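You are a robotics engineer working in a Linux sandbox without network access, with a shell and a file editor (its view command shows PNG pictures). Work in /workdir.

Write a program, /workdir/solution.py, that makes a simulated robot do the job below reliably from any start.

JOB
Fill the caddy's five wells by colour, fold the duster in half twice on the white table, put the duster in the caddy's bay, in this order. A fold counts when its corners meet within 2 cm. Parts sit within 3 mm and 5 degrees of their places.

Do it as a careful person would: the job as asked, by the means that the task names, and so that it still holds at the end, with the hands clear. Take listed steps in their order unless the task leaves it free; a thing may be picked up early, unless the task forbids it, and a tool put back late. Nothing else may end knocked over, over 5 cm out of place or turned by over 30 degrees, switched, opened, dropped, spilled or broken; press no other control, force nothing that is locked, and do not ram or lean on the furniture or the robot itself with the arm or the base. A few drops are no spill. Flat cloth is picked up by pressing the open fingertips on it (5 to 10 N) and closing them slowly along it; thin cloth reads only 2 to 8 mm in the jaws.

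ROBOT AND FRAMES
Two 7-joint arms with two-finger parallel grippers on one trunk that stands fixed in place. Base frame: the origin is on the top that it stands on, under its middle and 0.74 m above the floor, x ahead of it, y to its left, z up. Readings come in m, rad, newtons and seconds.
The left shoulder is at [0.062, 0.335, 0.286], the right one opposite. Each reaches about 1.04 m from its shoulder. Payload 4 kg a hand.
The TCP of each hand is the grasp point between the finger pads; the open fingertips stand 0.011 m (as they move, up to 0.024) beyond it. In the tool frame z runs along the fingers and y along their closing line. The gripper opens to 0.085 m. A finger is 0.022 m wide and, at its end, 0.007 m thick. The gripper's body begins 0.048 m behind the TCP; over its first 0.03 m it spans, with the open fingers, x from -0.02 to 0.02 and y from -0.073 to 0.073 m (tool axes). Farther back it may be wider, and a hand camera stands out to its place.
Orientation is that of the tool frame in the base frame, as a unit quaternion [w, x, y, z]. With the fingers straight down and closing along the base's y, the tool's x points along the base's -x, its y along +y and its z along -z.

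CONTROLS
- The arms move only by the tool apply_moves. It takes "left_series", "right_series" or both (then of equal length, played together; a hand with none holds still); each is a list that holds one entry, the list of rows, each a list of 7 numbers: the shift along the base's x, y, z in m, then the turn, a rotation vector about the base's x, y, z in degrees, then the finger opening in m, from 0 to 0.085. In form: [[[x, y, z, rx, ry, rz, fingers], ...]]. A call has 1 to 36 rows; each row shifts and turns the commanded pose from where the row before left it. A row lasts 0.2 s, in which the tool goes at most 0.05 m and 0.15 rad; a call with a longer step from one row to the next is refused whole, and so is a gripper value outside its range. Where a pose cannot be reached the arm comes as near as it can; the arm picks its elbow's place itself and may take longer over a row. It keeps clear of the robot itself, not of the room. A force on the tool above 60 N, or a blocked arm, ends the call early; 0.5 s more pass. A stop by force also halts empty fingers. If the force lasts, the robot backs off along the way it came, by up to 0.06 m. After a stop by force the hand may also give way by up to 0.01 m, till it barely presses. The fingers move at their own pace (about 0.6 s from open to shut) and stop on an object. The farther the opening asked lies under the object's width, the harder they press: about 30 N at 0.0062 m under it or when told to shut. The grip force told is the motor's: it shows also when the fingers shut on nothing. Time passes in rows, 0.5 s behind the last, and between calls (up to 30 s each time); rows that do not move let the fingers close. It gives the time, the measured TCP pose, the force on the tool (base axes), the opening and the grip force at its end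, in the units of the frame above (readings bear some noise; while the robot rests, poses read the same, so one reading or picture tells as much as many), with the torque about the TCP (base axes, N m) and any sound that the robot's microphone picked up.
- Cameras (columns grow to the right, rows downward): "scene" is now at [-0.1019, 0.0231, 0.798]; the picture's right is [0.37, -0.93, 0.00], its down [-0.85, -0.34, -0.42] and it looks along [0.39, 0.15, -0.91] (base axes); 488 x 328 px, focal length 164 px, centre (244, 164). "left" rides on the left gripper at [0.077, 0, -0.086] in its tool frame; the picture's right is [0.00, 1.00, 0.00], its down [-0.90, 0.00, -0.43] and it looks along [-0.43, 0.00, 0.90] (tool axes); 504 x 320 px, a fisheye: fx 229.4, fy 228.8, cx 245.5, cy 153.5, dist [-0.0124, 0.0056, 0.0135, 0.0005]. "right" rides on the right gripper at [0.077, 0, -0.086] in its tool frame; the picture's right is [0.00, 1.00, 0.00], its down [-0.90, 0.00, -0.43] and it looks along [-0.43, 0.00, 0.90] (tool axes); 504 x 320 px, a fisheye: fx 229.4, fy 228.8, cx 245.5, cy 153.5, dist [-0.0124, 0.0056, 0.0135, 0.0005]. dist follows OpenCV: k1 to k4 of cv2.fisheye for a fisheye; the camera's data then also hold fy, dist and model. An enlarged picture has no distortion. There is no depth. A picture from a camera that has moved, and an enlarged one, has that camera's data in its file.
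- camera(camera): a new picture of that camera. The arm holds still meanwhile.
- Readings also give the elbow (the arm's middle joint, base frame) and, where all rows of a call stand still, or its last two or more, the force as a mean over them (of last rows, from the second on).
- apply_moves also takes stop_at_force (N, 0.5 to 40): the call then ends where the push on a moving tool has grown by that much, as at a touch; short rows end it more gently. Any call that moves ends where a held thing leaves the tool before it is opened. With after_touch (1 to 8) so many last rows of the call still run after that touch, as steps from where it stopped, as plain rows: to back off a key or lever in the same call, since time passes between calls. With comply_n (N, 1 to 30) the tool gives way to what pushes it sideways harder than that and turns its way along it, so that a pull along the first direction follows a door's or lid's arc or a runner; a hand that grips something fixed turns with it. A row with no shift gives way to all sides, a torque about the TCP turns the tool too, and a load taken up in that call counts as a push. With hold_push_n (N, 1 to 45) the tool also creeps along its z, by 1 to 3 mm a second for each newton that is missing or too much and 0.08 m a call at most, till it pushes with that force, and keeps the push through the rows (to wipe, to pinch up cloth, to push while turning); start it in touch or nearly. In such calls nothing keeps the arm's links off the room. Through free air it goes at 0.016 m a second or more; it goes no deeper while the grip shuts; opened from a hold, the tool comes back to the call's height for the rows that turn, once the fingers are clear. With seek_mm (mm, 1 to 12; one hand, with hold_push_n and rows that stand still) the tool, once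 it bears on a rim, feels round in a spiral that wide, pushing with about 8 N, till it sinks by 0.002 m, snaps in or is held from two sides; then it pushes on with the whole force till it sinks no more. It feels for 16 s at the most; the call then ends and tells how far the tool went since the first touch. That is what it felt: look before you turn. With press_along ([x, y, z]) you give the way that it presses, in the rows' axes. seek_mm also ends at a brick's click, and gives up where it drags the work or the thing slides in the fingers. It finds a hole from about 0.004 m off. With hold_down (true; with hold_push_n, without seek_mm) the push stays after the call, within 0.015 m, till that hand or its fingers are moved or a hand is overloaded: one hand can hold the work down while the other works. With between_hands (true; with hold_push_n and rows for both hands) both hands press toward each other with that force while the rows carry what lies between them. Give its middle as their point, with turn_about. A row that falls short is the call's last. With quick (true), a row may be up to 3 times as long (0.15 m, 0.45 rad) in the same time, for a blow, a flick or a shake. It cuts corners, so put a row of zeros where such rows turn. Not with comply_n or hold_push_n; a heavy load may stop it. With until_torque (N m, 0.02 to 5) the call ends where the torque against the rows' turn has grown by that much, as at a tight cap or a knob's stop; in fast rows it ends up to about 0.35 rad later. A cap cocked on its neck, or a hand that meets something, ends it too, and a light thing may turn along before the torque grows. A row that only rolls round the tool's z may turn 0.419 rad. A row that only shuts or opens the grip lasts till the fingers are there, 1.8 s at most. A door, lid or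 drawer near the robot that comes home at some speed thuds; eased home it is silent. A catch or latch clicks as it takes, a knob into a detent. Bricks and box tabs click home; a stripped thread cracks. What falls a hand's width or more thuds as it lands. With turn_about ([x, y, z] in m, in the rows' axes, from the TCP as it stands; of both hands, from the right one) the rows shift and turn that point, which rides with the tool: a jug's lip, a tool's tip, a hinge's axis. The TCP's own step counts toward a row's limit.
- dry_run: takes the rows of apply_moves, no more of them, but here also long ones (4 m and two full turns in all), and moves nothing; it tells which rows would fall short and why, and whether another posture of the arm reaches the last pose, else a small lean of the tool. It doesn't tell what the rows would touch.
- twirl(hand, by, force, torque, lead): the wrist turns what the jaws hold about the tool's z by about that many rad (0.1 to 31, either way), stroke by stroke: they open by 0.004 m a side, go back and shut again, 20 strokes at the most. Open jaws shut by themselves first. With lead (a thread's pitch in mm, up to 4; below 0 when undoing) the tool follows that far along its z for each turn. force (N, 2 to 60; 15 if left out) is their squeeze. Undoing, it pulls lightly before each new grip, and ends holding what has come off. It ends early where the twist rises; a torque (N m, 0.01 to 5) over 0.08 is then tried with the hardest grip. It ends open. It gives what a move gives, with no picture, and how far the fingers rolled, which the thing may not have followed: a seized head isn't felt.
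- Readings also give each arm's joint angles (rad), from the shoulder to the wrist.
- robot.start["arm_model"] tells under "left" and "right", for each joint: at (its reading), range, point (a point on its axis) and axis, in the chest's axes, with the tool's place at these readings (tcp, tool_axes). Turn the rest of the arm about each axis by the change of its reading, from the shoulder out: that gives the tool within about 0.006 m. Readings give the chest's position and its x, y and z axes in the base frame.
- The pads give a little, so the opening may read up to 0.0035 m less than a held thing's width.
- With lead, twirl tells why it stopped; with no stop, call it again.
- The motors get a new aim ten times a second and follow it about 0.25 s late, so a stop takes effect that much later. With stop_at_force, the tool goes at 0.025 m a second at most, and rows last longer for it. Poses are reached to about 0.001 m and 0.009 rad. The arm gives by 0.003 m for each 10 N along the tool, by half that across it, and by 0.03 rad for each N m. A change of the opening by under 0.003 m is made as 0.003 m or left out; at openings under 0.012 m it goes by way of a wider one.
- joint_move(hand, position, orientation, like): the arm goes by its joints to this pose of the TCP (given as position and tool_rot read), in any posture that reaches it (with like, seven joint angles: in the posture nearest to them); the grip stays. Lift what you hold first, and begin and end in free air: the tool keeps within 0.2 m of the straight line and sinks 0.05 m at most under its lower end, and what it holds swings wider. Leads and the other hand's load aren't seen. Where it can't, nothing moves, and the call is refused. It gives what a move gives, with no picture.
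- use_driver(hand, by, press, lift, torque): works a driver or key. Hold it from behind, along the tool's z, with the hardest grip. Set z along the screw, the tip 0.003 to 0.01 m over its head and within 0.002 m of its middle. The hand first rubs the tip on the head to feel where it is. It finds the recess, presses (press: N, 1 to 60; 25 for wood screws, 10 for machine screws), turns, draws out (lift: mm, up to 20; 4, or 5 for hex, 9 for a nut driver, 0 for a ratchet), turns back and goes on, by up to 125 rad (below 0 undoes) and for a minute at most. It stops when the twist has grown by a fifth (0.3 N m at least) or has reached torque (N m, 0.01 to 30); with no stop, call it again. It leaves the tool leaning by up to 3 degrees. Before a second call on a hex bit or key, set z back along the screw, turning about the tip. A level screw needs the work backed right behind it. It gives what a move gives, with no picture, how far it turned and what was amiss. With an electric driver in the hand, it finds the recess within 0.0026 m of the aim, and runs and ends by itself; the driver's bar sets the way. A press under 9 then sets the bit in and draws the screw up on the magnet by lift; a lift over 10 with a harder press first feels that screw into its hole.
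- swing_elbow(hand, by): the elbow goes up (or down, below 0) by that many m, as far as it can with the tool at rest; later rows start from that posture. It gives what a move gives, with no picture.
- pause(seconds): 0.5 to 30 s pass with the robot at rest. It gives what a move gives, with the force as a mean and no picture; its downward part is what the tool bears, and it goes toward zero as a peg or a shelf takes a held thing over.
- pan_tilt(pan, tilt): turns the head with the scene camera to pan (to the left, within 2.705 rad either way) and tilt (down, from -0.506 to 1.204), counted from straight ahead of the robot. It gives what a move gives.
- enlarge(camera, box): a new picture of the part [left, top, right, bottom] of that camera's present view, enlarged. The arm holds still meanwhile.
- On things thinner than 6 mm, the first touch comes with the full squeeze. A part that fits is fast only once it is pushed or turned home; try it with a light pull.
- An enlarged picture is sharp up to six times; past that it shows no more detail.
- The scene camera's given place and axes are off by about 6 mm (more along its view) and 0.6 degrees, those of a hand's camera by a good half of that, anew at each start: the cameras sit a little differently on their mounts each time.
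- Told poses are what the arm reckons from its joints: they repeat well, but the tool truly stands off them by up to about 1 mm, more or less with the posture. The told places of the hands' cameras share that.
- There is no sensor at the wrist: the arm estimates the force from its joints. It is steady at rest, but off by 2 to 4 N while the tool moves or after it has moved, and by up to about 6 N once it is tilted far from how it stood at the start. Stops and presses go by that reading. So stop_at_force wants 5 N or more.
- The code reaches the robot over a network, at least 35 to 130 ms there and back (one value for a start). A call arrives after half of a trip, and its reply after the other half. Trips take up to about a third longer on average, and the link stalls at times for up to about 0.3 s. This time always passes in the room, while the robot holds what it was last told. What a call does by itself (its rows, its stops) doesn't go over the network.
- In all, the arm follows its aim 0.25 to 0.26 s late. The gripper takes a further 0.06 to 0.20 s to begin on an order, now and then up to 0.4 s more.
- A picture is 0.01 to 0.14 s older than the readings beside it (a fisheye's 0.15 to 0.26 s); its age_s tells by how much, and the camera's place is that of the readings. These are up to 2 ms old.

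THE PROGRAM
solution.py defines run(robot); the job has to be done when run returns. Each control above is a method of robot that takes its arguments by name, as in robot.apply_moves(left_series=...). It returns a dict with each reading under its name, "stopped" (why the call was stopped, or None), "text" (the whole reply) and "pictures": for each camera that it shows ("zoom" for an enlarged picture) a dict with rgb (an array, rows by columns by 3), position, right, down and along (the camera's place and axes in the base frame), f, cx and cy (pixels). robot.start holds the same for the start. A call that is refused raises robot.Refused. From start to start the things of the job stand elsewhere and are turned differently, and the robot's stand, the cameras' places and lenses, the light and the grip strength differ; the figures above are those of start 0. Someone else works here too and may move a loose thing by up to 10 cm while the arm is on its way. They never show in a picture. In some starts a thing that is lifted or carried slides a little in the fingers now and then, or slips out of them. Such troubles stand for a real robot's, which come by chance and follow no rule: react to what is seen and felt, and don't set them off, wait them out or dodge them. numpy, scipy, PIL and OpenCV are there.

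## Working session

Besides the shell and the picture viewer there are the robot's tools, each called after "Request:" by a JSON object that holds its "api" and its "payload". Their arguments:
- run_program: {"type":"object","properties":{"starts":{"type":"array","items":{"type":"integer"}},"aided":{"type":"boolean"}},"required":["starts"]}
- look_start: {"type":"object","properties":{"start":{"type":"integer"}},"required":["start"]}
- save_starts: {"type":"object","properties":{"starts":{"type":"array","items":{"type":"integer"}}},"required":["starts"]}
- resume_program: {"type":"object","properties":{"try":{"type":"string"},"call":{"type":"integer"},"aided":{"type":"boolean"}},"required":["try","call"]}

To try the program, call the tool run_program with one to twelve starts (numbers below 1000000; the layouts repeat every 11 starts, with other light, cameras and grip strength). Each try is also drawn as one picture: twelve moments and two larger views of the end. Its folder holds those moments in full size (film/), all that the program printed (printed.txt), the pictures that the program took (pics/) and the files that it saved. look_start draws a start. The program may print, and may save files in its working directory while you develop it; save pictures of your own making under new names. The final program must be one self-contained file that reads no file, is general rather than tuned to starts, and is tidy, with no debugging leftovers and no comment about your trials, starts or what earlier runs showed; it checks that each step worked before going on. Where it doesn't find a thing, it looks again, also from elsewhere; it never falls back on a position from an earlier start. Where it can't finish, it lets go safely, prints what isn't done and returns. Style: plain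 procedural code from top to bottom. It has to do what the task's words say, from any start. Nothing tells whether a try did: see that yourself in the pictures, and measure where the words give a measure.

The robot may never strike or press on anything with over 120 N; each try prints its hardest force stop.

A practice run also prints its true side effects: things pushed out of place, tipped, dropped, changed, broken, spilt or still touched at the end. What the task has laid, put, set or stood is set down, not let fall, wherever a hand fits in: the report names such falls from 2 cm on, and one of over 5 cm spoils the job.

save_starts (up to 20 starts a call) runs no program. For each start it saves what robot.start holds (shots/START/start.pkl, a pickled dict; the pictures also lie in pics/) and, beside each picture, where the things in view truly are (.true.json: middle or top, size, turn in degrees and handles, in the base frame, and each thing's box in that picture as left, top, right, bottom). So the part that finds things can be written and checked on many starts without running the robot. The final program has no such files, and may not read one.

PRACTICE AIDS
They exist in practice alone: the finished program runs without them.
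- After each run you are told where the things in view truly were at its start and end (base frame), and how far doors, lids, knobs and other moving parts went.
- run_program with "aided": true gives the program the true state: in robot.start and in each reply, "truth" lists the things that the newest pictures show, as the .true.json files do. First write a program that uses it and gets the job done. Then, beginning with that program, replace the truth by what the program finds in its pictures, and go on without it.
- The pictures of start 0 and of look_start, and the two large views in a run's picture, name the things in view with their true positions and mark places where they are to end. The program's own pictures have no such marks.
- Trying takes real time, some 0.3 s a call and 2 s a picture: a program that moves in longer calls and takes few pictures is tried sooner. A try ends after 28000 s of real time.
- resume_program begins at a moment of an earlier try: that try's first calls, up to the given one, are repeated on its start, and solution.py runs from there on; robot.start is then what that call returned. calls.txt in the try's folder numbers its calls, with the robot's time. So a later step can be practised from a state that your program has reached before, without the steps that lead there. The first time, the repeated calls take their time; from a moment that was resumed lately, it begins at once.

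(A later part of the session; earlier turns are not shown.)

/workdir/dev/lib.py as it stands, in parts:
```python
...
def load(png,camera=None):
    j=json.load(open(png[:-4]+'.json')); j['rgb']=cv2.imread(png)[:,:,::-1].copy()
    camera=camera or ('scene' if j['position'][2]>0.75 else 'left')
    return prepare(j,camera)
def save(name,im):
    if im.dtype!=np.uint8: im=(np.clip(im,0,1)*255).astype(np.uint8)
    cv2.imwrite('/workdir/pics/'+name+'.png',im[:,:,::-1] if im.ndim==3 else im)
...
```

View /workdir/pics/m.png

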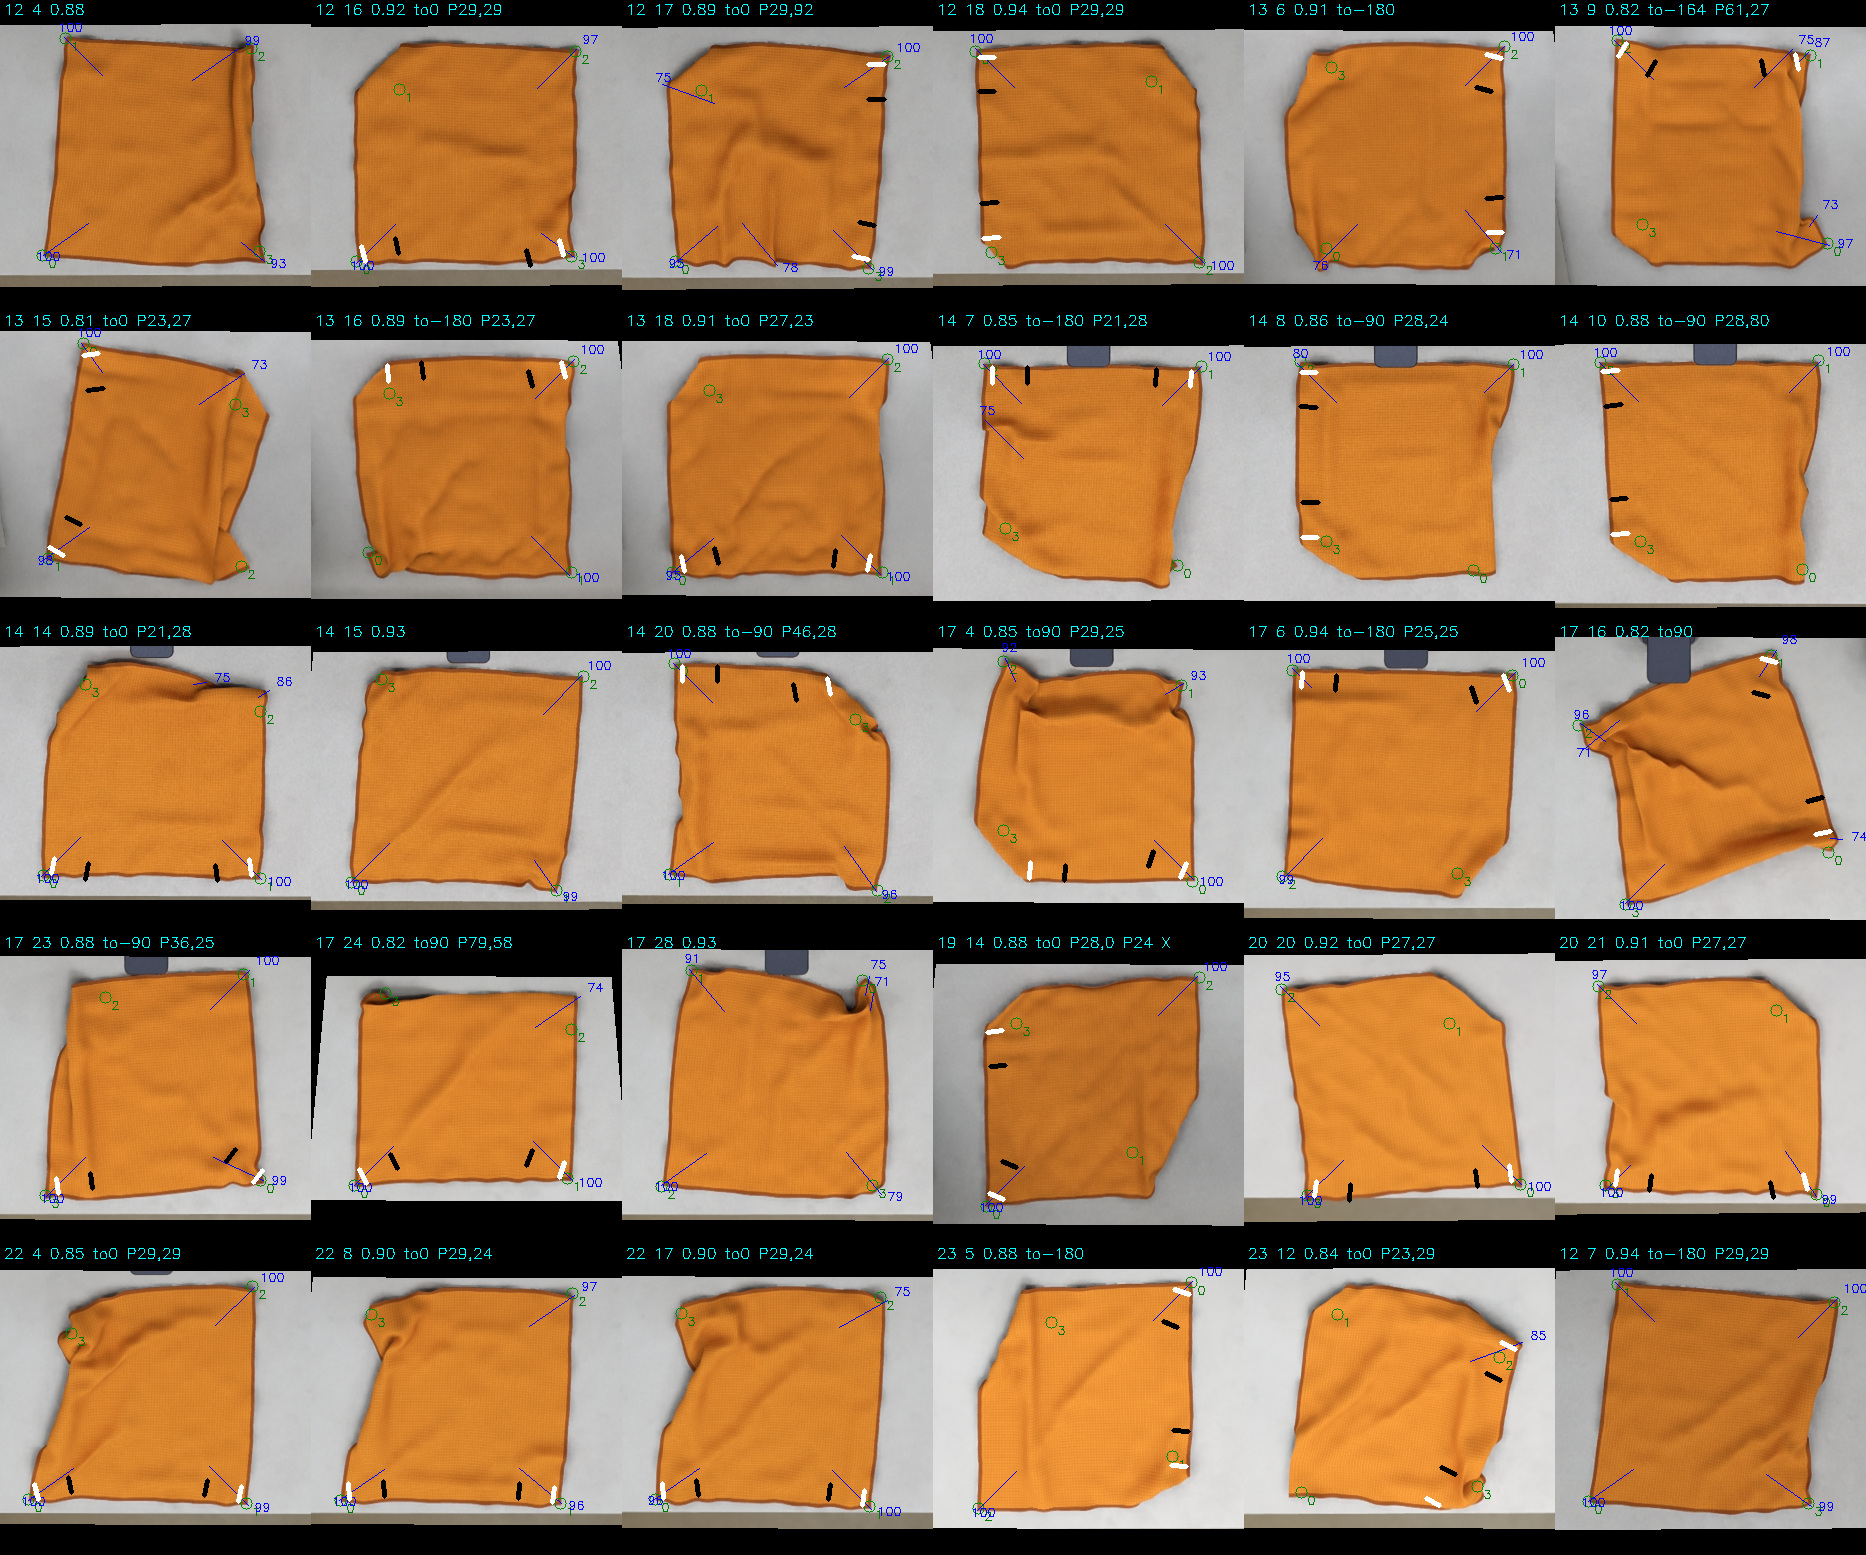

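```bash
cd /workdir; cat src/d_table.py; python3 - <<'E'
import json,glob,os
for s in range(0,23):
    fs=glob.glob(f'shots/{s}/pics/*scene*.true.json')+glob.glob(f'shots/{s}/*scene*.true.json')
    if not fs: continue
    t=json.load(open(fs[0])); t=t if isinstance(t,list) else t.get('things',t)
    print(s,[(x['name'],x.get('middle') or x.get('top'),x.get('size'),x.get('turn')) for x in t if not any(k in x['name'] for k in('glue','pot','bottle','tube','stick','can','jar'))][:8])
E
```

```text
# ---------------------------------------------------------------- the table and what stands on it

LEAFLET = (0.42, 0.134, 0.265)  # the length of its sloping face, how far back the top edge is, and how high


def obstacles(but=None, duster=True):
    """What the tools have to keep clear of, as rows (x, y, radius, height)."""
    rows = [S["tall"], S["heap"]] if duster else [S["tall"]]
    if S["wells"]:
        rows.append(bay_walls())
    for part in PARTS:
        colour = part["colour"]
        if colour in S["wells"]:
            top = WELL_FLOOR + part["height"] if colour in S["filled"] else WELL_TOP
            rows.append([[*S["wells"][colour], part["radius"] + 0.005, top]])
        if colour in S["loose"] and colour != but:
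            foot, axis = S["loose"][colour]
            top = part["height"] if axis[2] > 0.7 else 2 * part["radius"]
            rows.append([[*(foot + axis * part["height"] * t)[:2], part["radius"], top] for t in (0, 0.5, 1)])
    return np.vstack(rows)


def robot_feet():
    """Where the post and the arms stand on the table, as rows (x, y, radius)."""
    return np.array([[0.01, 0, 0.055]] + [[*shoulder[:2], 0.07] for shoulder in S["shoulder"].values()])


def note_heap(pic):
    """Notes where the duster lies, as a thing to keep clear of."""
    cells = MAP[::2, ::2]
    seen = from_above(pic, colour_map(pic, "orange"), cells, 0.025) > 0.5
    places = cells[seen & (cells[..., 0] > -0.1) & (cells[..., 0] < 0.55) & (np.abs(cells[..., 1]) < 0.45)]
    S["heap"] = np.column_stack([places, np.full(len(places), 0.012), np.full(len(places), 0.075)])


def on_leaflet(stands, spots):
    """Points of the leaflet's face for its stands (x, y, heading); spots are (across, up), 0 to 1 on the face."""
    stands = np.atleast_2d(stands)
    front = toward(stands[:, 2]).T[:, None]
    across, up = spots[:, :1] - 0.5, spots[:, 1:]
    flat = stands[:, None, :2] + front * LEAFLET[1] * (0.5 - up) + front[..., ::-1] * [-1, 1] * LEAFLET[0] * across
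    return np.concatenate([flat, np.broadcast_to(LEAFLET[2] * up, flat.shape[:2] + (1,))], axis=2)


def find_leaflet(pic, value):
    """Where the leaflet stands (x, y, the heading of its face), by its print and then by its outline."""
    paper = ndimage.grey_closing(value, 9)
    plain = ndimage.minimum_filter(pic["hsv"][..., 1], 9) < 0.13
    printed = (paper - value > 0.1 * paper) & (paper > 0.78) & plain & (ndimage.maximum_filter(colour_map(pic, "orange"), 7) < 0.3)
    dense = np.clip(ndimage.uniform_filter(printed.astype(float), 11) / 0.15, 0, 1)
    inside = np.array(list(itertools.product(np.linspace(0.06, 0.94, 7), np.linspace(0.1, 0.9, 4))))
    rim = np.array([spot for t in np.linspace(0.04, 0.96, 16) for spot in ((t, 0), (t, 1), (0, t), (1, t))])
    outward = ((rim == 1) * 1.0 - (rim == 0)) / [LEAFLET[0], LEAFLET[2]]

    def shown(image, stands, spots):
        return sample(image, project(pic, on_leaflet(stands, spots)))

    def edges(stand):
        steps = [shown(value, stand, rim + outward * d) for d in (-0.004, 0.004)]
        return np.sqrt(np.minimum(np.abs(steps[0] - steps[1]), 0.25)).mean()

    stands = np.array([(x, y, turn + 180 * (x > 0.2)) for x in np.arange(-0.25, 0.56, 0.02)
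                       for y in np.arange(-0.7, 0.71, 0.03) for turn in range(-56, 57, 8)])
    scores = shown(dense, stands, inside).mean(1) - shown(dense, stands, (rim + 0.04 * outward)[::5]).mean(1)
    rough = stands[np.argmax(scores)]
    near = rough + list(itertools.product(np.arange(-0.03, 0.031, 0.006), np.arange(-0.04, 0.041, 0.008), range(-8, 9, 2)))
    stand, clear = climb(edges, max(near, key=edges), [0.003, 0.004, 1])
    trace("leaflet", rough, scores.max(), stand, clear)
    return stand if scores.max() > 0.35 else None


def survey_table(pic):
    """Finds the table's far edge, a wall behind it if there is one, and the standing leaflet."""
    pic["pose"] = camera_pose(pic)
    note_heap(pic)
    places = np.dstack(np.meshgrid(np.arange(0.1, 0.85, 0.0025), np.arange(-0.25, 0.25, 0.0025), indexing="ij"))
    x = places[..., 0]
    saturation, value = (from_above(pic, pic["hsv"][..., k], places) for k in (1, 2))
    white = np.median(value[(x < 0.35) & (saturation < 0.15)])
    duster = (from_above(pic, colour_map(pic, "orange"), places) > 0.3) & (x < 0.4)
    top = ((saturation < 0.15) & (value > 0.7 * white) | duster).mean(1)
    S["edge"] = x[np.argmax((top < 0.4) & (x[:, 0] > 0.3)), 0] - 0.005

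    board = ndimage.grey_closing(value, 9)
    wall = (board - value > 0.13 * board)[(x > S["edge"] + 0.1) & (value > 0)].mean() > 0.03
    rows = [[S["edge"] + 0.015, y, 0.015, 1.0] for y in np.arange(-0.9, 0.9, 0.02)] if wall else []
    S["wall"], S["leaflet"] = wall, find_leaflet(pic, pic["hsv"][..., 2] / white)
    if S["leaflet"] is not None:
        spots = np.array(list(itertools.product(np.linspace(0, 1, 22), np.linspace(-0.04, 1, 14))))
        spots = np.vstack([spots, [(t, up) for t in np.linspace(0, 1, 22) for up in (1.2, 1.4)]])
        rows += [[x, y, 0.006, min(z + 0.02, 0.275)] for x, y, z in on_leaflet(S["leaflet"], spots)[0]]
    S["tall"] = np.reshape(rows, (-1, 4))
    trace("table", S["edge"], wall)


def drop_risk(poses, load):
    """What a slip on this way would cost: falls from high up, near an edge or onto other things."""
    xy = poses[:, :2]
    things = obstacles()
    things = np.vstack([things[things[:, 3] < 0.5, :3], robot_feet() + [0, 0, 0.06]])
    beside = (np.linalg.norm(xy[:, None] - things[:, :2], axis=2) - things[:, 2]).min(1)
    brink = 0 if S["wall"] else np.clip((xy[:, 0] - S["edge"] + 0.14) / 0.1, 0, 2) ** 2
    fall = poses[:, 2] - load
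    return np.sum(fall * 25 + np.clip(1 - beside / 0.06, 0, 1) * 3 + brink * (2 + fall * 60))


0 [('duster', None, None, None), ('white table', [0.09, 0.2, 0.0], [1.38, 0.68], None), ("caddy's bay", [0.273, 0.525, 0.004], [0.206, 0.2], None), ('care caddy', None, [0.216, 0.276, 0.022], None)]
1 [('duster', None, None, None), ('white table', [0.14, 0.2, 0.0], [1.38, 0.68], None), ("caddy's bay", [0.322, 0.525, 0.004], [0.206, 0.2], None), ('care caddy', None, [0.216, 0.276, 0.022], None)]
2 [('duster', None, None, None), ('white table', [0.26, -0.25, 0.0], [1.38, 0.68], None), ("caddy's bay", [0.078, -0.575, 0.004], [0.206, 0.2], None), ('leaflet', None, [0.42, 0.193, 0.265], None)]
3 [('duster', None, None, None), ('white table', [0.09, 0.2, 0.0], [1.38, 0.68], None), ("caddy's bay", [0.273, 0.525, 0.004], [0.206, 0.2], None), ('care caddy', None, [0.216, 0.276, 0.022], None)]
4 [('duster', None, None, None), ('white table', [0.14, 0.25, 0.0], [1.38, 0.68], None), ("caddy's bay", [0.323, 0.575, 0.004], [0.206, 0.2], None), ('care caddy', None, [0.216, 0.276, 0.022], None)]
5 [('duster', None, None, None), ('white table', [0.09, 0.2, 0.0], [1.38, 0.68], None), ("caddy's bay", [0.272, 0.525, 0.004], [0.206, 0.2], None), ('care caddy', None, [0.216, 0.276, 0.022], None)]
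6 [('duster', None, None, None), ('white table', [0.09, 0.2, 0.0], [1.38, 0.68], None), ("caddy's bay", [0.273, 0.525, 0.004], [0.206, 0.2], None), ('care caddy', None, [0.216, 0.276, 0.022], None)]
7 [('duster', None, None, None), ('white table', [0.09, 0.2, 0.0], [1.38, 0.68], None), ("caddy's bay", [0.273, 0.525, 0.004], [0.206, 0.2], None), ('care caddy', None, [0.216, 0.276, 0.022], None)]
8 [('duster', None, None, None), ('white table', [0.26, -0.25, 0.0], [1.38, 0.68], None), ("caddy's bay", [0.078, -0.575, 0.004], [0.206, 0.2], None), ('leaflet', None, [0.42, 0.193, 0.265], None), ('care caddy', None, [0.216, 0.276, 0.022], None)]
9 [('duster', None, None, None), ('white table', [0.14, 0.3, 0.0], [1.38, 0.68], None), ("caddy's bay", [0.323, 0.625, 0.004], [0.206, 0.2], None), ('care caddy', None, [0.216, 0.276, 0.022], None)]
10 [('duster', None, None, None), ('white table', [0.26, -0.25, 0.0], [1.38, 0.68], None), ("caddy's bay", [0.078, -0.575, 0.004], [0.206, 0.2], None), ('leaflet', None, [0.42, 0.193, 0.265], None)]
```

```bash
cd /workdir; ls runs/072_start13/pics | head; python3 - <<'E'
from PIL import Image
import glob
ims=[]
for s in (13,19,12,14):
    fs=sorted(glob.glob(f'/workdir/runs/072_start{s}/pics/*zoom*.png'))
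    ims.append(Image.open(fs[0]).resize((900,600)))
W=Image.new('RGB',(1800,1200))
for k,i in enumerate(ims): W.paste(i,((k%2)*900,(k//2)*600))
W.save('/workdir/pics/m2.png')
E
```

```text
000_left.json
000_left.png
000_right.json
000_right.png
000_scene.json
000_scene.png
010_scene.json
010_scene.png
011_zoom.json
011_zoom.png
```

View /workdir/pics/m2.png

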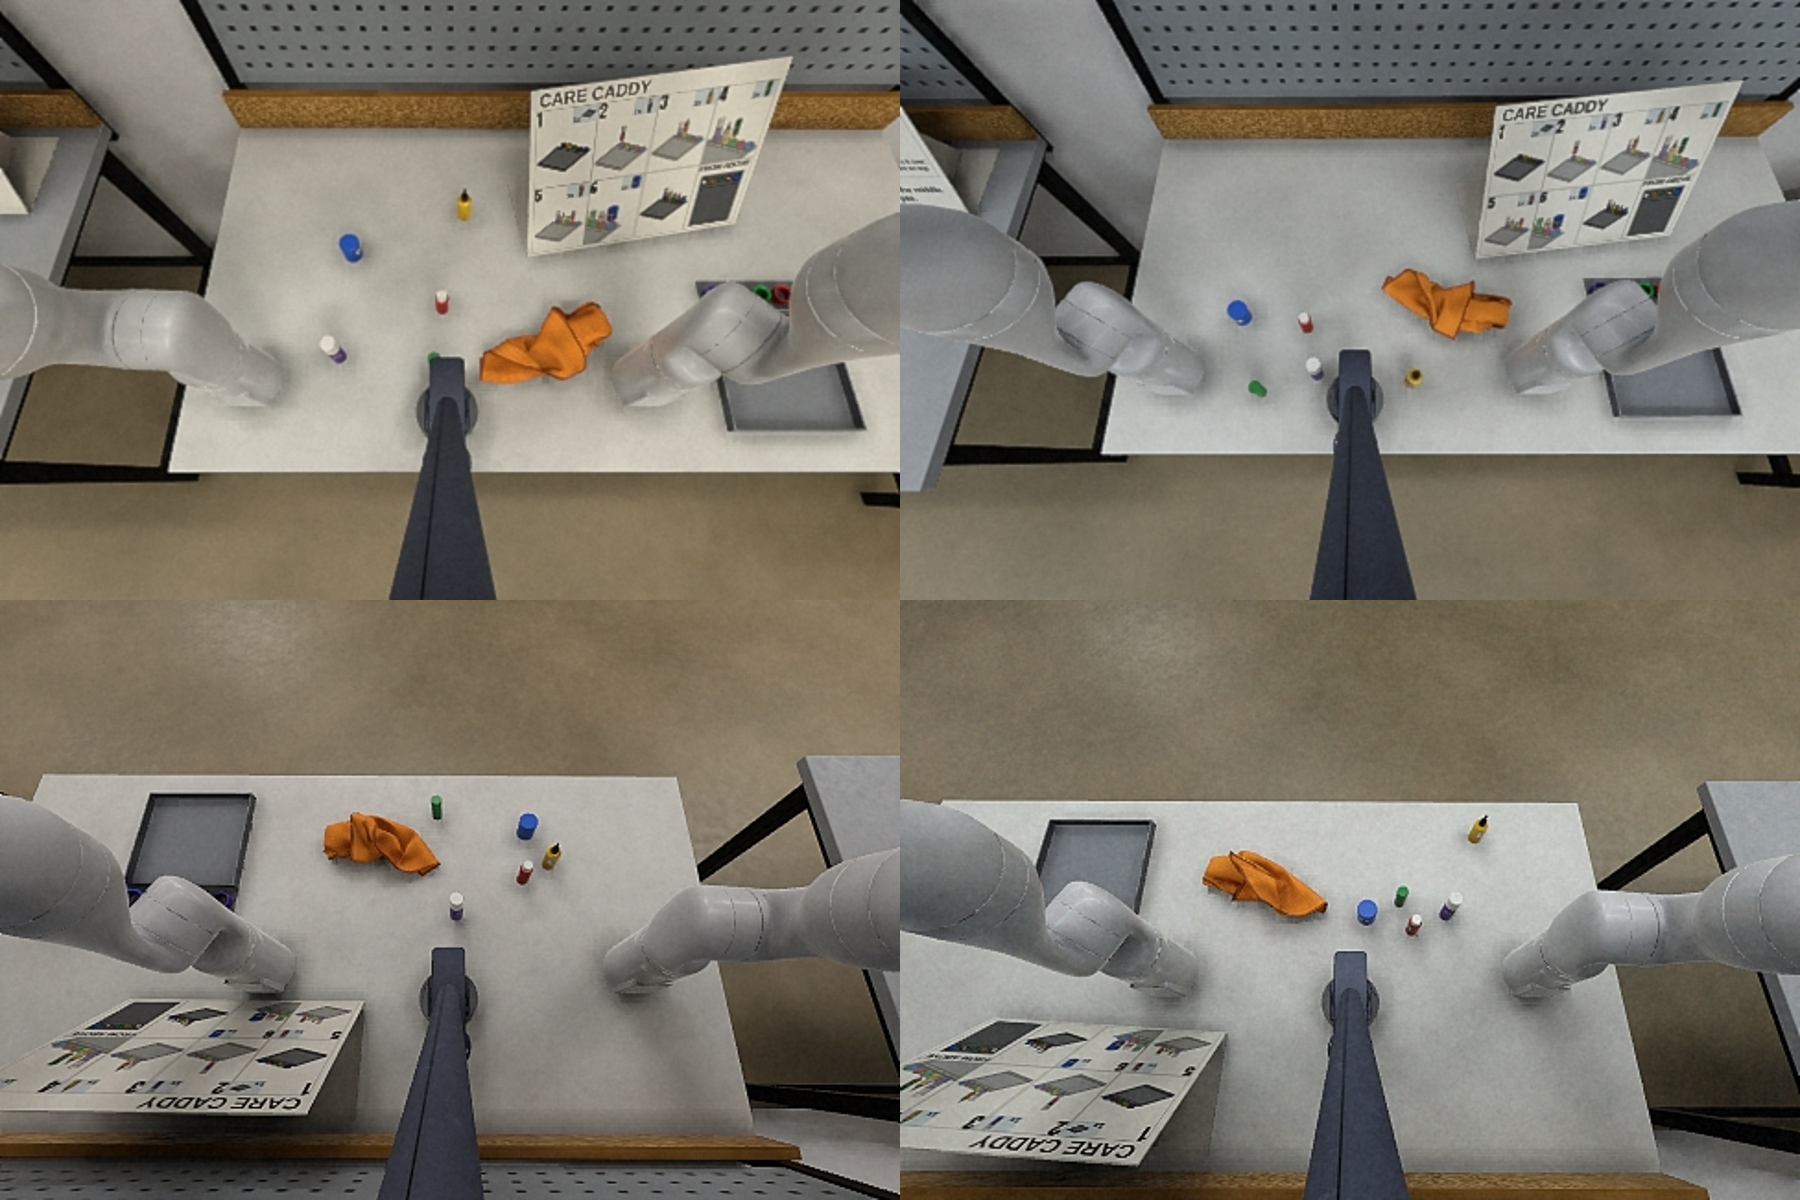

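```bash
cd /workdir; for s in 13 16 17 23; do echo == $s; awk '/\] plan/{p=$0} /\] sites/{s=$0; buf=""; on=1; next} on&&/pinched/{on=0} on&&/TRUE/{print p; print s; print buf; on=0} on{buf=buf"\n   "$0}' runs/072_start$s/log.txt | cut -c1-260 | head -24; done
```

```text
== 13
[326 519s] plan 0.1488 87.7111 [-1. -0.] [0.239 0.09 ] {'left': array([72.2889,  0.    ,  0.    ]), 'right': array([52.2889,  0.    ,  0.    ])}
[326 519s] sites [([0.434, 0.23], -179, 0, False, 2), ([0.232, 0.222], -16, 20, True, -2)] 0.1548 20 (0,)

[438 752s] plan 0.1793 42.0 [-0.97 -0.26] [0.1953 0.0271] {'left': array([-207.,    0.,    0.]), 'right': array([153., -10.,   0.])}
[438 752s] sites [([0.287, 0.068], 243, 'r', False, 0), ([0.197, -0.109], 63, 'r', True, 0)] 0.15 0 (0,)

   [441 762s] NOTE ['left hand out of reach, approached as far as the arm can: row 19 (row 19: joint 1 at its end (1 is at the shoulder); short by 0.041 m and 0.0 rad)']
   [446 768s] elbow left [0.1218 0.2589 0.6961] [0.3741, 0.367, 0.564]
   [451 786s] unwind left [1.421, 0.211, 2.663, 1.794, -0.093, 1.365, -0.052] True [-1.07, -0.152, -0.061, 1.777, 0.044, 1.354, -0.307]
== 16
[510 867s] plan 0.2125 -0.6729 [0. 1.] [0.27  0.127] {'left': array([-89.3271,   0.    ,   0.    ]), 'right': array([225.6729,   0.    ,   0.    ])}
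[510 867s] sites [([0.299, 0.111], 158, 0, False, 23), ([0.141, 0.109], -45, 45, True, 1)] 0.1185 0 (0,)

[520 886s] plan 0.1929 11.3685 [0. 1.] [0.27  0.127] {'left': array([-76.3685,   0.    ,   0.    ]), 'right': array([58.6315,  0.    ,  0.    ])}
[520 886s] sites [([0.301, 0.093], 207, 45, False, 6), ([0.147, 0.124], 0, 0, True, -11)] 0.1185 20 (0,)

[530 902s] plan 0.2125 2.0247 [0. 1.] [0.27  0.127] {'left': array([-72.0247,   0.    ,   0.    ]), 'right': array([222.9753,   0.    ,   0.    ])}
[530 902s] sites [([0.297, 0.104], 178, 20, False, 20), ([0.141, 0.109], -45, 45, True, -2)] 0.1173 0 (0,)

[540 920s] plan 0.1889 8.539 [0. 1.] [0.27  0.127] {'left': array([-53.539,   0.   ,   0.   ]), 'right': array([61.461,  0.   ,  0.   ])}
[540 920s] sites [([0.301, 0.094], 207, 45, False, 9), ([0.145, 0.117], -20, 20, True, -9)] 0.1173 0 (0,)

[550 934s] plan 0.2132 5.5889 [0. 1.] [0.27  0.127] {'left': array([-50.5889,   0.    ,   0.    ]), 'right': array([219.4111,   0.    ,   0.    ])}
[550 934s] sites [([0.301, 0.093], 208, 45, False, 12), ([0.141, 0.109], -45, 45, True, -6)] 0.123 0 (0,)

[699 1235s] plan 0.1937 -1.2759 [0. 1.] [0.27  0.127] {'left': array([-88.7241,   0.    ,   0.    ]), 'right': array([91.2759,  0.    ,  0.    ])}
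[699 1235s] sites [([0.378, 0.117], 174, 0, True, 7), ([0.207, 0.113], 33, 0, False, -32)] 0.138 0 (0,)

[709 1252s] plan 0.0578 91.211 [-1. -0.] [ 0.131 -0.   ] {'left': array([-71.211,   0.   ,   0.   ]), 'right': array([88.789,  0.   ,  0.   ])}
[709 1252s] sites [([0.379, 0.11], 195, 20, True, 4), ([0.207, 0.113], 33, 0, False, -35)] 0.1368 0 (0,)

[719 1267s] plan 0.1946 -5.1263 [0. 1.] [0.27  0.127] {'left': array([-84.8737,   0.    ,   0.    ]), 'right': array([50.1263,  0.    ,  0.    ])}
[719 1267s] sites [([0.378, 0.117], 174, 0, True, 11), ([0.212, 0.102], -3, 45, False, -37)] 0.1425 0 (0,)

== 17
[698 1154s] plan 0.2056 -21.3646 [0. 1.] [0.258 0.127] {'left': array([-68.6354,  10.    ,   0.    ]), 'right': array([91.3646,  0.    ,  0.    ])}
[698 1154s] sites [([0.286, 0.217], -166, 0, False, 8), ([0.089, 0.14], -14, 20, True, 16)] 0.1608 0 (0,)

[708 1171s] plan 0.2052 -19.0923 [0. 1.] [0.258 0.127] {'left': array([-70.9077,  10.    ,   0.    ]), 'right': array([109.0923,   0.    ,   0.    ])}
[708 1171s] sites [([0.287, 0.217], -166, 0, False, 5), ([0.093, 0.15], 11, 0, True, 8)] 0.16 0 (0,)

[718 1187s] plan 0.2058 -22.8004 [0. 1.] [0.258 0.127] {'left': array([-67.1996,  10.    ,   0.    ]), 'right': array([67.8004,  0.    ,  0.    ])}
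[718 1187s] sites [([0.286, 0.216], -165, 0, False, 8), ([0.084, 0.131], -36, 45, True, 14)] 0.1685 0 (0,)

[728 1203s] plan 0.2015 -19.3185 [0. 1.] [0.258 0.127] {'left': array([-50.6815,  10.    ,   0.    ]), 'right': array([89.3185,  0.    ,  0.    ])}
[728 1203s] sites [([0.287, 0.209], -146, 20, False, 5), ([0.087, 0.139], -13, 20, True, 12)] 0.1595 0 (0,)

[738 1218s] plan 0.1991 -17.2551 [0. 1.] [0.258 0.127] {'left': array([-27.7449,  10.    ,   0.    ]), 'right': array([87.2551,  0.    ,  0.    ])}
[738 1218s] sites [([0.292, 0.202], -121, 45, False, 3), ([0.087, 0.139], -15, 20, True, 12)] 0.1633 0 (0,)

[748 1233s] plan 0.2011 -17.0692 [0. 1.] [0.258 0.127] {'left': array([-52.9308,  10.    ,   0.    ]), 'right': array([107.0692,   0.    ,   0.    ])}
[748 1233s] sites [([0.287, 0.209], -145, 20, False, 2), ([0.092, 0.149], 10, 0, True, 7)] 0.1568 0 (0,)

== 23
[284 429s] plan 0.0603 88.5326 [-1. -0.] [ 0.179 -0.   ] {'left': array([-88.5326,   0.    ,   0.    ]), 'right': array([71.4674,  0.    ,  0.    ])}
[284 429s] sites [([0.376, 0.132], 177, 0, False, 5), ([0.177, 0.127], -20, 20, True, 1)] 0.1528 0 (0,)

[294 445s] plan 0.0572 90.7202 [-1. -0.] [ 0.179 -0.   ] {'left': array([-70.7202,   0.    ,   0.    ]), 'right': array([69.2798,  0.    ,  0.    ])}
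[294 445s] sites [([0.378, 0.124], 198, 20, False, 1), ([0.177, 0.127], -20, 20, True, -1)] 0.1515 0 (0,)
```

```bash
cd /workdir; cat src/c_see.py; grep -h "TRUE [89] " runs/072_start17/log.txt; grep -h "TRUE 2[56] " runs/072_start20/log.txt;  grep -h "TRUE 1[012] " runs/072_start20/log.txt; cat dev/q1.py
```

```text
# ---------------------------------------------------------------- cameras and colours

HUES = {"purple": 262, "yellow": 49, "green": 130, "red": 0, "blue": 220, "orange": 25}
HUE_SPREAD = {"purple": 22, "yellow": 12, "green": 35, "red": 12, "blue": 18, "orange": 14}


def camera_pose(pic):
    """Place and axes (rows: right, down, along) of a picture's camera, with its mount's correction."""
    axes = np.array([pic["right"], pic["down"], pic["along"]], float)
    fix = S["mount"][pic["camera"]]
    return pic["position"] + fix[:3] @ axes, Rotation.from_rotvec(fix[3:]).as_matrix() @ axes


def bend(pic, theta):
    k = pic["dist"]
    t2 = theta * theta
    return theta * (1 + t2 * (k[0] + t2 * (k[1] + t2 * (k[2] + t2 * k[3]))))


def project(pic, points):
    """Pixels (column, row) of points given in the base frame."""
    place, axes = pic["pose"]
    c = (np.asarray(points, float) - place) @ axes.T
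    if pic.get("model") == "fisheye":
        r = np.hypot(c[..., 0], c[..., 1]) + 1e-12
        scale = bend(pic, np.minimum(np.arctan2(r, c[..., 2]), 1.5)) / r
    else:
        scale = 1 / np.maximum(c[..., 2], 1e-6)
    return c[..., :2] * scale[..., None] * [pic["f"], pic.get("fy", pic["f"])] + pic["middle"]


def rays(pic, pixels):
    """Unit directions in the base frame of the lines of sight through pixels."""
    m = (np.asarray(pixels, float) - pic["middle"]) / [pic["f"], pic.get("fy", pic["f"])]
    r = np.linalg.norm(m, axis=-1) + 1e-12
    theta = np.arctan(r)
    if pic.get("model") == "fisheye":
        theta = r.copy()
        for _ in range(6):
            theta = theta * r / bend(pic, theta)
    d = np.concatenate([m * (np.sin(theta) / r)[..., None], np.cos(theta)[..., None]], axis=-1)
    return d @ pic["pose"][1]


def on_level(pic, pixels, z):
    """Where the lines of sight through pixels meet the level z."""
    d, place = rays(pic, pixels), pic["pose"][0]
    return place + d * ((z - place[2]) / np.minimum(d[..., 2], -1e-3))[..., None]


def sample(image, pixels, outside=0.0):
    return ndimage.map_coordinates(image, [pixels[..., 1], pixels[..., 0]], order=1, cval=outside)


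def prepare(pic, camera):
    """Adds to a picture its corrected pose and its white-balanced hue, saturation and value."""
    pic = dict(pic, camera=camera, middle=np.array([pic["cx"], pic["cy"]]) - 0.5)
    pic["pose"] = camera_pose(pic)
    rgb = cv2.GaussianBlur(pic["rgb"].astype(np.float32), (0, 0), 0.6) + 1
    top = rgb.max(2)
    pale = 1 - rgb.min(2) / top < 0.25
    if camera not in S["white"] and pale.sum() > 500:
        white = np.median(rgb[pale & (top >= np.percentile(top[pale], 60))], axis=0)
        S["white"][camera] = white / white.mean()
    pic["balanced"] = (rgb / S["white"].get(camera, 1.0) / 255).astype(np.float32)
    pic["hsv"] = cv2.cvtColor(pic["balanced"], cv2.COLOR_RGB2HSV)
    return pic


def colour_map(pic, colour):
    """How much each pixel is of the colour, from 0 to 1."""
    if colour not in pic:
        h, s, v = np.moveaxis(pic["hsv"], 2, 0)
        near = np.clip(2.5 * (1.2 - np.abs(wrap(h - HUES[colour])) / HUE_SPREAD[colour]), 0, 1)
        pale = {"orange": 0.42, "yellow": 0.3, "green": 0.1}.get(colour, 0.17)
        dark = 0.14 if colour == "yellow" else 0.06
        pic[colour] = near * np.clip((s - pale) / 0.17, 0, 1) * np.clip((v - dark) / 0.06, 0, 1)
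    return pic[colour]


def look(camera, points=None):
    """A new picture; with points, an enlarged one of the part of the view that holds them."""
    if points is None:
        return prepare(S["robot"].camera(camera=camera)["pictures"][camera], camera)
    lens = S["lens"][camera]
    place, axes = camera_pose(lens)
    if camera != "scene":
        turn = measured_axes(camera) @ lens["tool"].T
        place, axes = S["now"][camera + "_position"] + turn @ (place - lens["tcp"]), axes @ turn.T
    pixels = project(dict(lens, pose=(place, axes)), np.reshape(points, (-1, 3)))
    size = np.array(lens["rgb"].shape[1::-1])
    low, high = np.clip(pixels.min(0), 0, size - 40), np.clip(pixels.max(0), 40, size)
    middle, half = (low + high) / 2, np.maximum(high - low, 40) / 2
    box = np.concatenate([np.maximum(middle - half, 0), np.minimum(middle + half, size)])
    reply = S["robot"].enlarge(camera=camera, box=[int(round(edge)) for edge in box])
    return prepare(reply["pictures"]["zoom"], camera)


def around(xy, reach, low=0.0, high=0.0):
    """Points on the rims of an upright cylinder."""
    ring = np.asarray(xy)[:2] + reach * toward(np.arange(0, 360, 15)).T
    return np.array([at(p, z) for z in (low, high) for p in ring])


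def from_above(pic, image, places, z=0.0, outside=0.0):
    """What image shows at places (an array of x, y) on the level z."""
    points = np.concatenate([places, np.full(places.shape[:-1] + (1,), z)], axis=-1)
    return sample(image, project(pic, points), outside)


def square(middle, reach, cell):
    steps = np.arange(-reach, reach + cell / 2, cell)
    return np.dstack(np.meshgrid(middle[0] + steps, middle[1] + steps, indexing="ij"))


def climb(score, start, steps):
    """The parameters near start at which score is highest."""
    start, steps = np.asarray(start, float), np.asarray(steps, float)
    simplex = np.vstack([np.zeros(len(start)), np.eye(len(start))])
    best = optimize.minimize(lambda u: -score(start + u * steps), simplex[0], method="Nelder-Mead",
                             options={"initial_simplex": simplex, "xatol": 0.02, "fatol": 1e-3})
    return start + best.x * steps, -best.fun


def calibrate(camera, sightings):
    """Corrects a camera's mount from sightings (picture, pixel, key, z, place or None)."""
    keys = sorted({key for _, _, key, _, place in sightings if place is None})
    first = [next(on_level(p, pixel, z)[:2] for p, pixel, k, z, _ in sightings if k == key) for key in keys]
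    prior = np.array([0.006] * 3 + [0.01] * 3) * (1.0 if camera == "scene" else 0.6)

    def misses(u):
        S["mount"][camera] = u[:6]
        out = [u[:6] / prior]
        for pic, pixel, key, z, place in sightings:
            pic["pose"] = camera_pose(pic)
            place = u[6:].reshape(-1, 2)[keys.index(key)] if place is None else place
            out.append((on_level(pic, pixel, z)[:2] - place) / 0.0007)
        return np.concatenate(out)

    start = np.concatenate([S["mount"][camera]] + first)
    best = optimize.least_squares(misses, start, loss="soft_l1" if keys else "cauchy", f_scale=3.0, x_scale=0.001).x
    misses(best)
    return dict(zip(keys, best[6:].reshape(-1, 2)))


def view(hand, target, distance, slant, turns):
    """Brings the hand's camera to look at target, slant off the vertical, from the first turn that fits."""
    outward = heading(np.asarray(target[:2]) - S["shoulder"][hand][:2])
    for turn in turns:
        pose = make_pose((0, 0), 0, outward + turn, slant - 18.0)
        eye = target + distance * at(toward(pose[3]) * np.sin(np.radians(slant)), np.cos(np.radians(slant)))
        pose[:3] = eye - axes_of(pose) @ [0.077, 0, -0.086]
        pose = wound(hand, pose)
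        if fits(hand, pose, obstacles(), gap=0.02):
            park(other(hand))
            if travel(hand, pose):
                rest()
                return True
    return False


[504 757s] TRUE 8 seen [[94, 144, 1], [94, -162, 5], [404, -173, 1], [405, 141, 10]] 0.98 dist [306, 310, 311, 314, 434, 443]
[527 805s] TRUE 9 seen [[352, 154, 1], [336, -163, 1], [351, -166, 3], [352, 146, 11]] 0.49 dist [13, 15, 310, 312, 317, 320]
[860 1473s] TRUE 25 seen [[456, 172, 8], [150, 158, 2], [146, -145, 1], [451, -136, 13]] 0.97 dist [303, 305, 306, 308, 421, 443]
[883 1515s] TRUE 26 seen [[388, 161, 1], [378, 149, 1], [385, -161, 4], [383, -148, 16]] 0.5 dist [16, 18, 297, 309, 310, 322]
[512 796s] TRUE 10 seen [[162, 160, 1], [154, -151, 1], [463, -170, 1], [474, 146, 1]] 0.98 dist [310, 311, 312, 316, 437, 447]
[535 842s] TRUE 11 seen [[381, 165, 1], [386, -152, 1], [391, -158, 3], [384, 159, 1]] 0.51 dist [7, 8, 311, 317, 317, 323]
[563 908s] TRUE 12 seen [[402, 85, 5], [397, 83, 2], [405, 77, 1], [408, 73, 4]] 0.27 dist [6, 6, 9, 10, 13, 15]
__name__='x'
exec(open('/workdir/dev/tv.py').read())
import random,time; random.seed(int(sys.argv[1]))
files=sorted(glob.glob('/workdir/runs/%s*/s*.pk'%(sys.argv[2] if len(sys.argv)>2 else '065_'))); random.shuffle(files)
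ims=[]; size=370; rec={}
def pinch(grips,seen,push=7,drifts=None): rec['grips']=grips; rec['drifts']=drifts; return False
def trace(*a):
    if a[0] in('sites','plan'): rec[a[0]]=a[1:]
    if a[0]=='no plan': rec['no']=rec.get('no',0)+1
def let_go(*a,**k): pass
def move_together(*a,**k): pass
for f in files:
    if int(f[-5:-3])>int(sys.argv[3]): continue
    d=pickle.load(open(os.path.dirname(f)+'/wells.pkl','rb')); S.clear(); S.update(d); S['heap']=np.zeros((0,4)); S['tried']=[]; S['variant']=20*(len(ims)%2); S.update({'shares':[],'laid by':[],'uncurled':[]})
    p,t=loadpk(f)
    if (from_above(p,p['hsv'][...,2],MAP,0,1)<0.15).sum()>8: continue
    spots=MAP[duster_patch(p,MAP,0.002)]
    if len(spots)<50: continue
    seen=map_duster(p,spots,0.002); rec.clear(); t0=time.time()
    try: spread(seen)
    except Stuck as e: print(e)
    print(f[23:-3],round(time.time()-t0,1),rec.get('no'),rec.get('sites'),rec.get('plan',[0]*4)[1:4])
    im=draw(seen,t,[],'',size=size); mid=seen['places'][seen['patch']].mean(0)
    px=lambda q: tuple(int(round(v)) for v in ((np.asarray(q)[:2]-mid+0.22)/(0.44/size))[::-1])
    for run in hem_runs(seen):
        for q,w,fr in zip(run['points'],run['ways'],run['free']):
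            cv2.circle(im,px(q-0.005*left_of(w)),1,(0,0,255) if fr>0.03 else (255,0,255),-1)
    for hand,pose in rec.get('grips',{}).items():
        w=unit(rec['drifts'][hand]); c=fingertips(pose)
        for s,col in ((1,(0,0,0)),(-1,(255,255,255))): cv2.line(im,px(c+s*w*0.0245-0.011*left_of(w)),px(c+s*w*0.0245+0.011*left_of(w)),col,4)
        cv2.putText(im,hand[0],px(c),0,0.5,(0,255,255),1)
    cv2.putText(im,f[23:-3],(3,14),0,0.5,(0,255,255),1)
    ims.append(im)
    if len(ims)==20: break
save('m',grid(ims,5))
```

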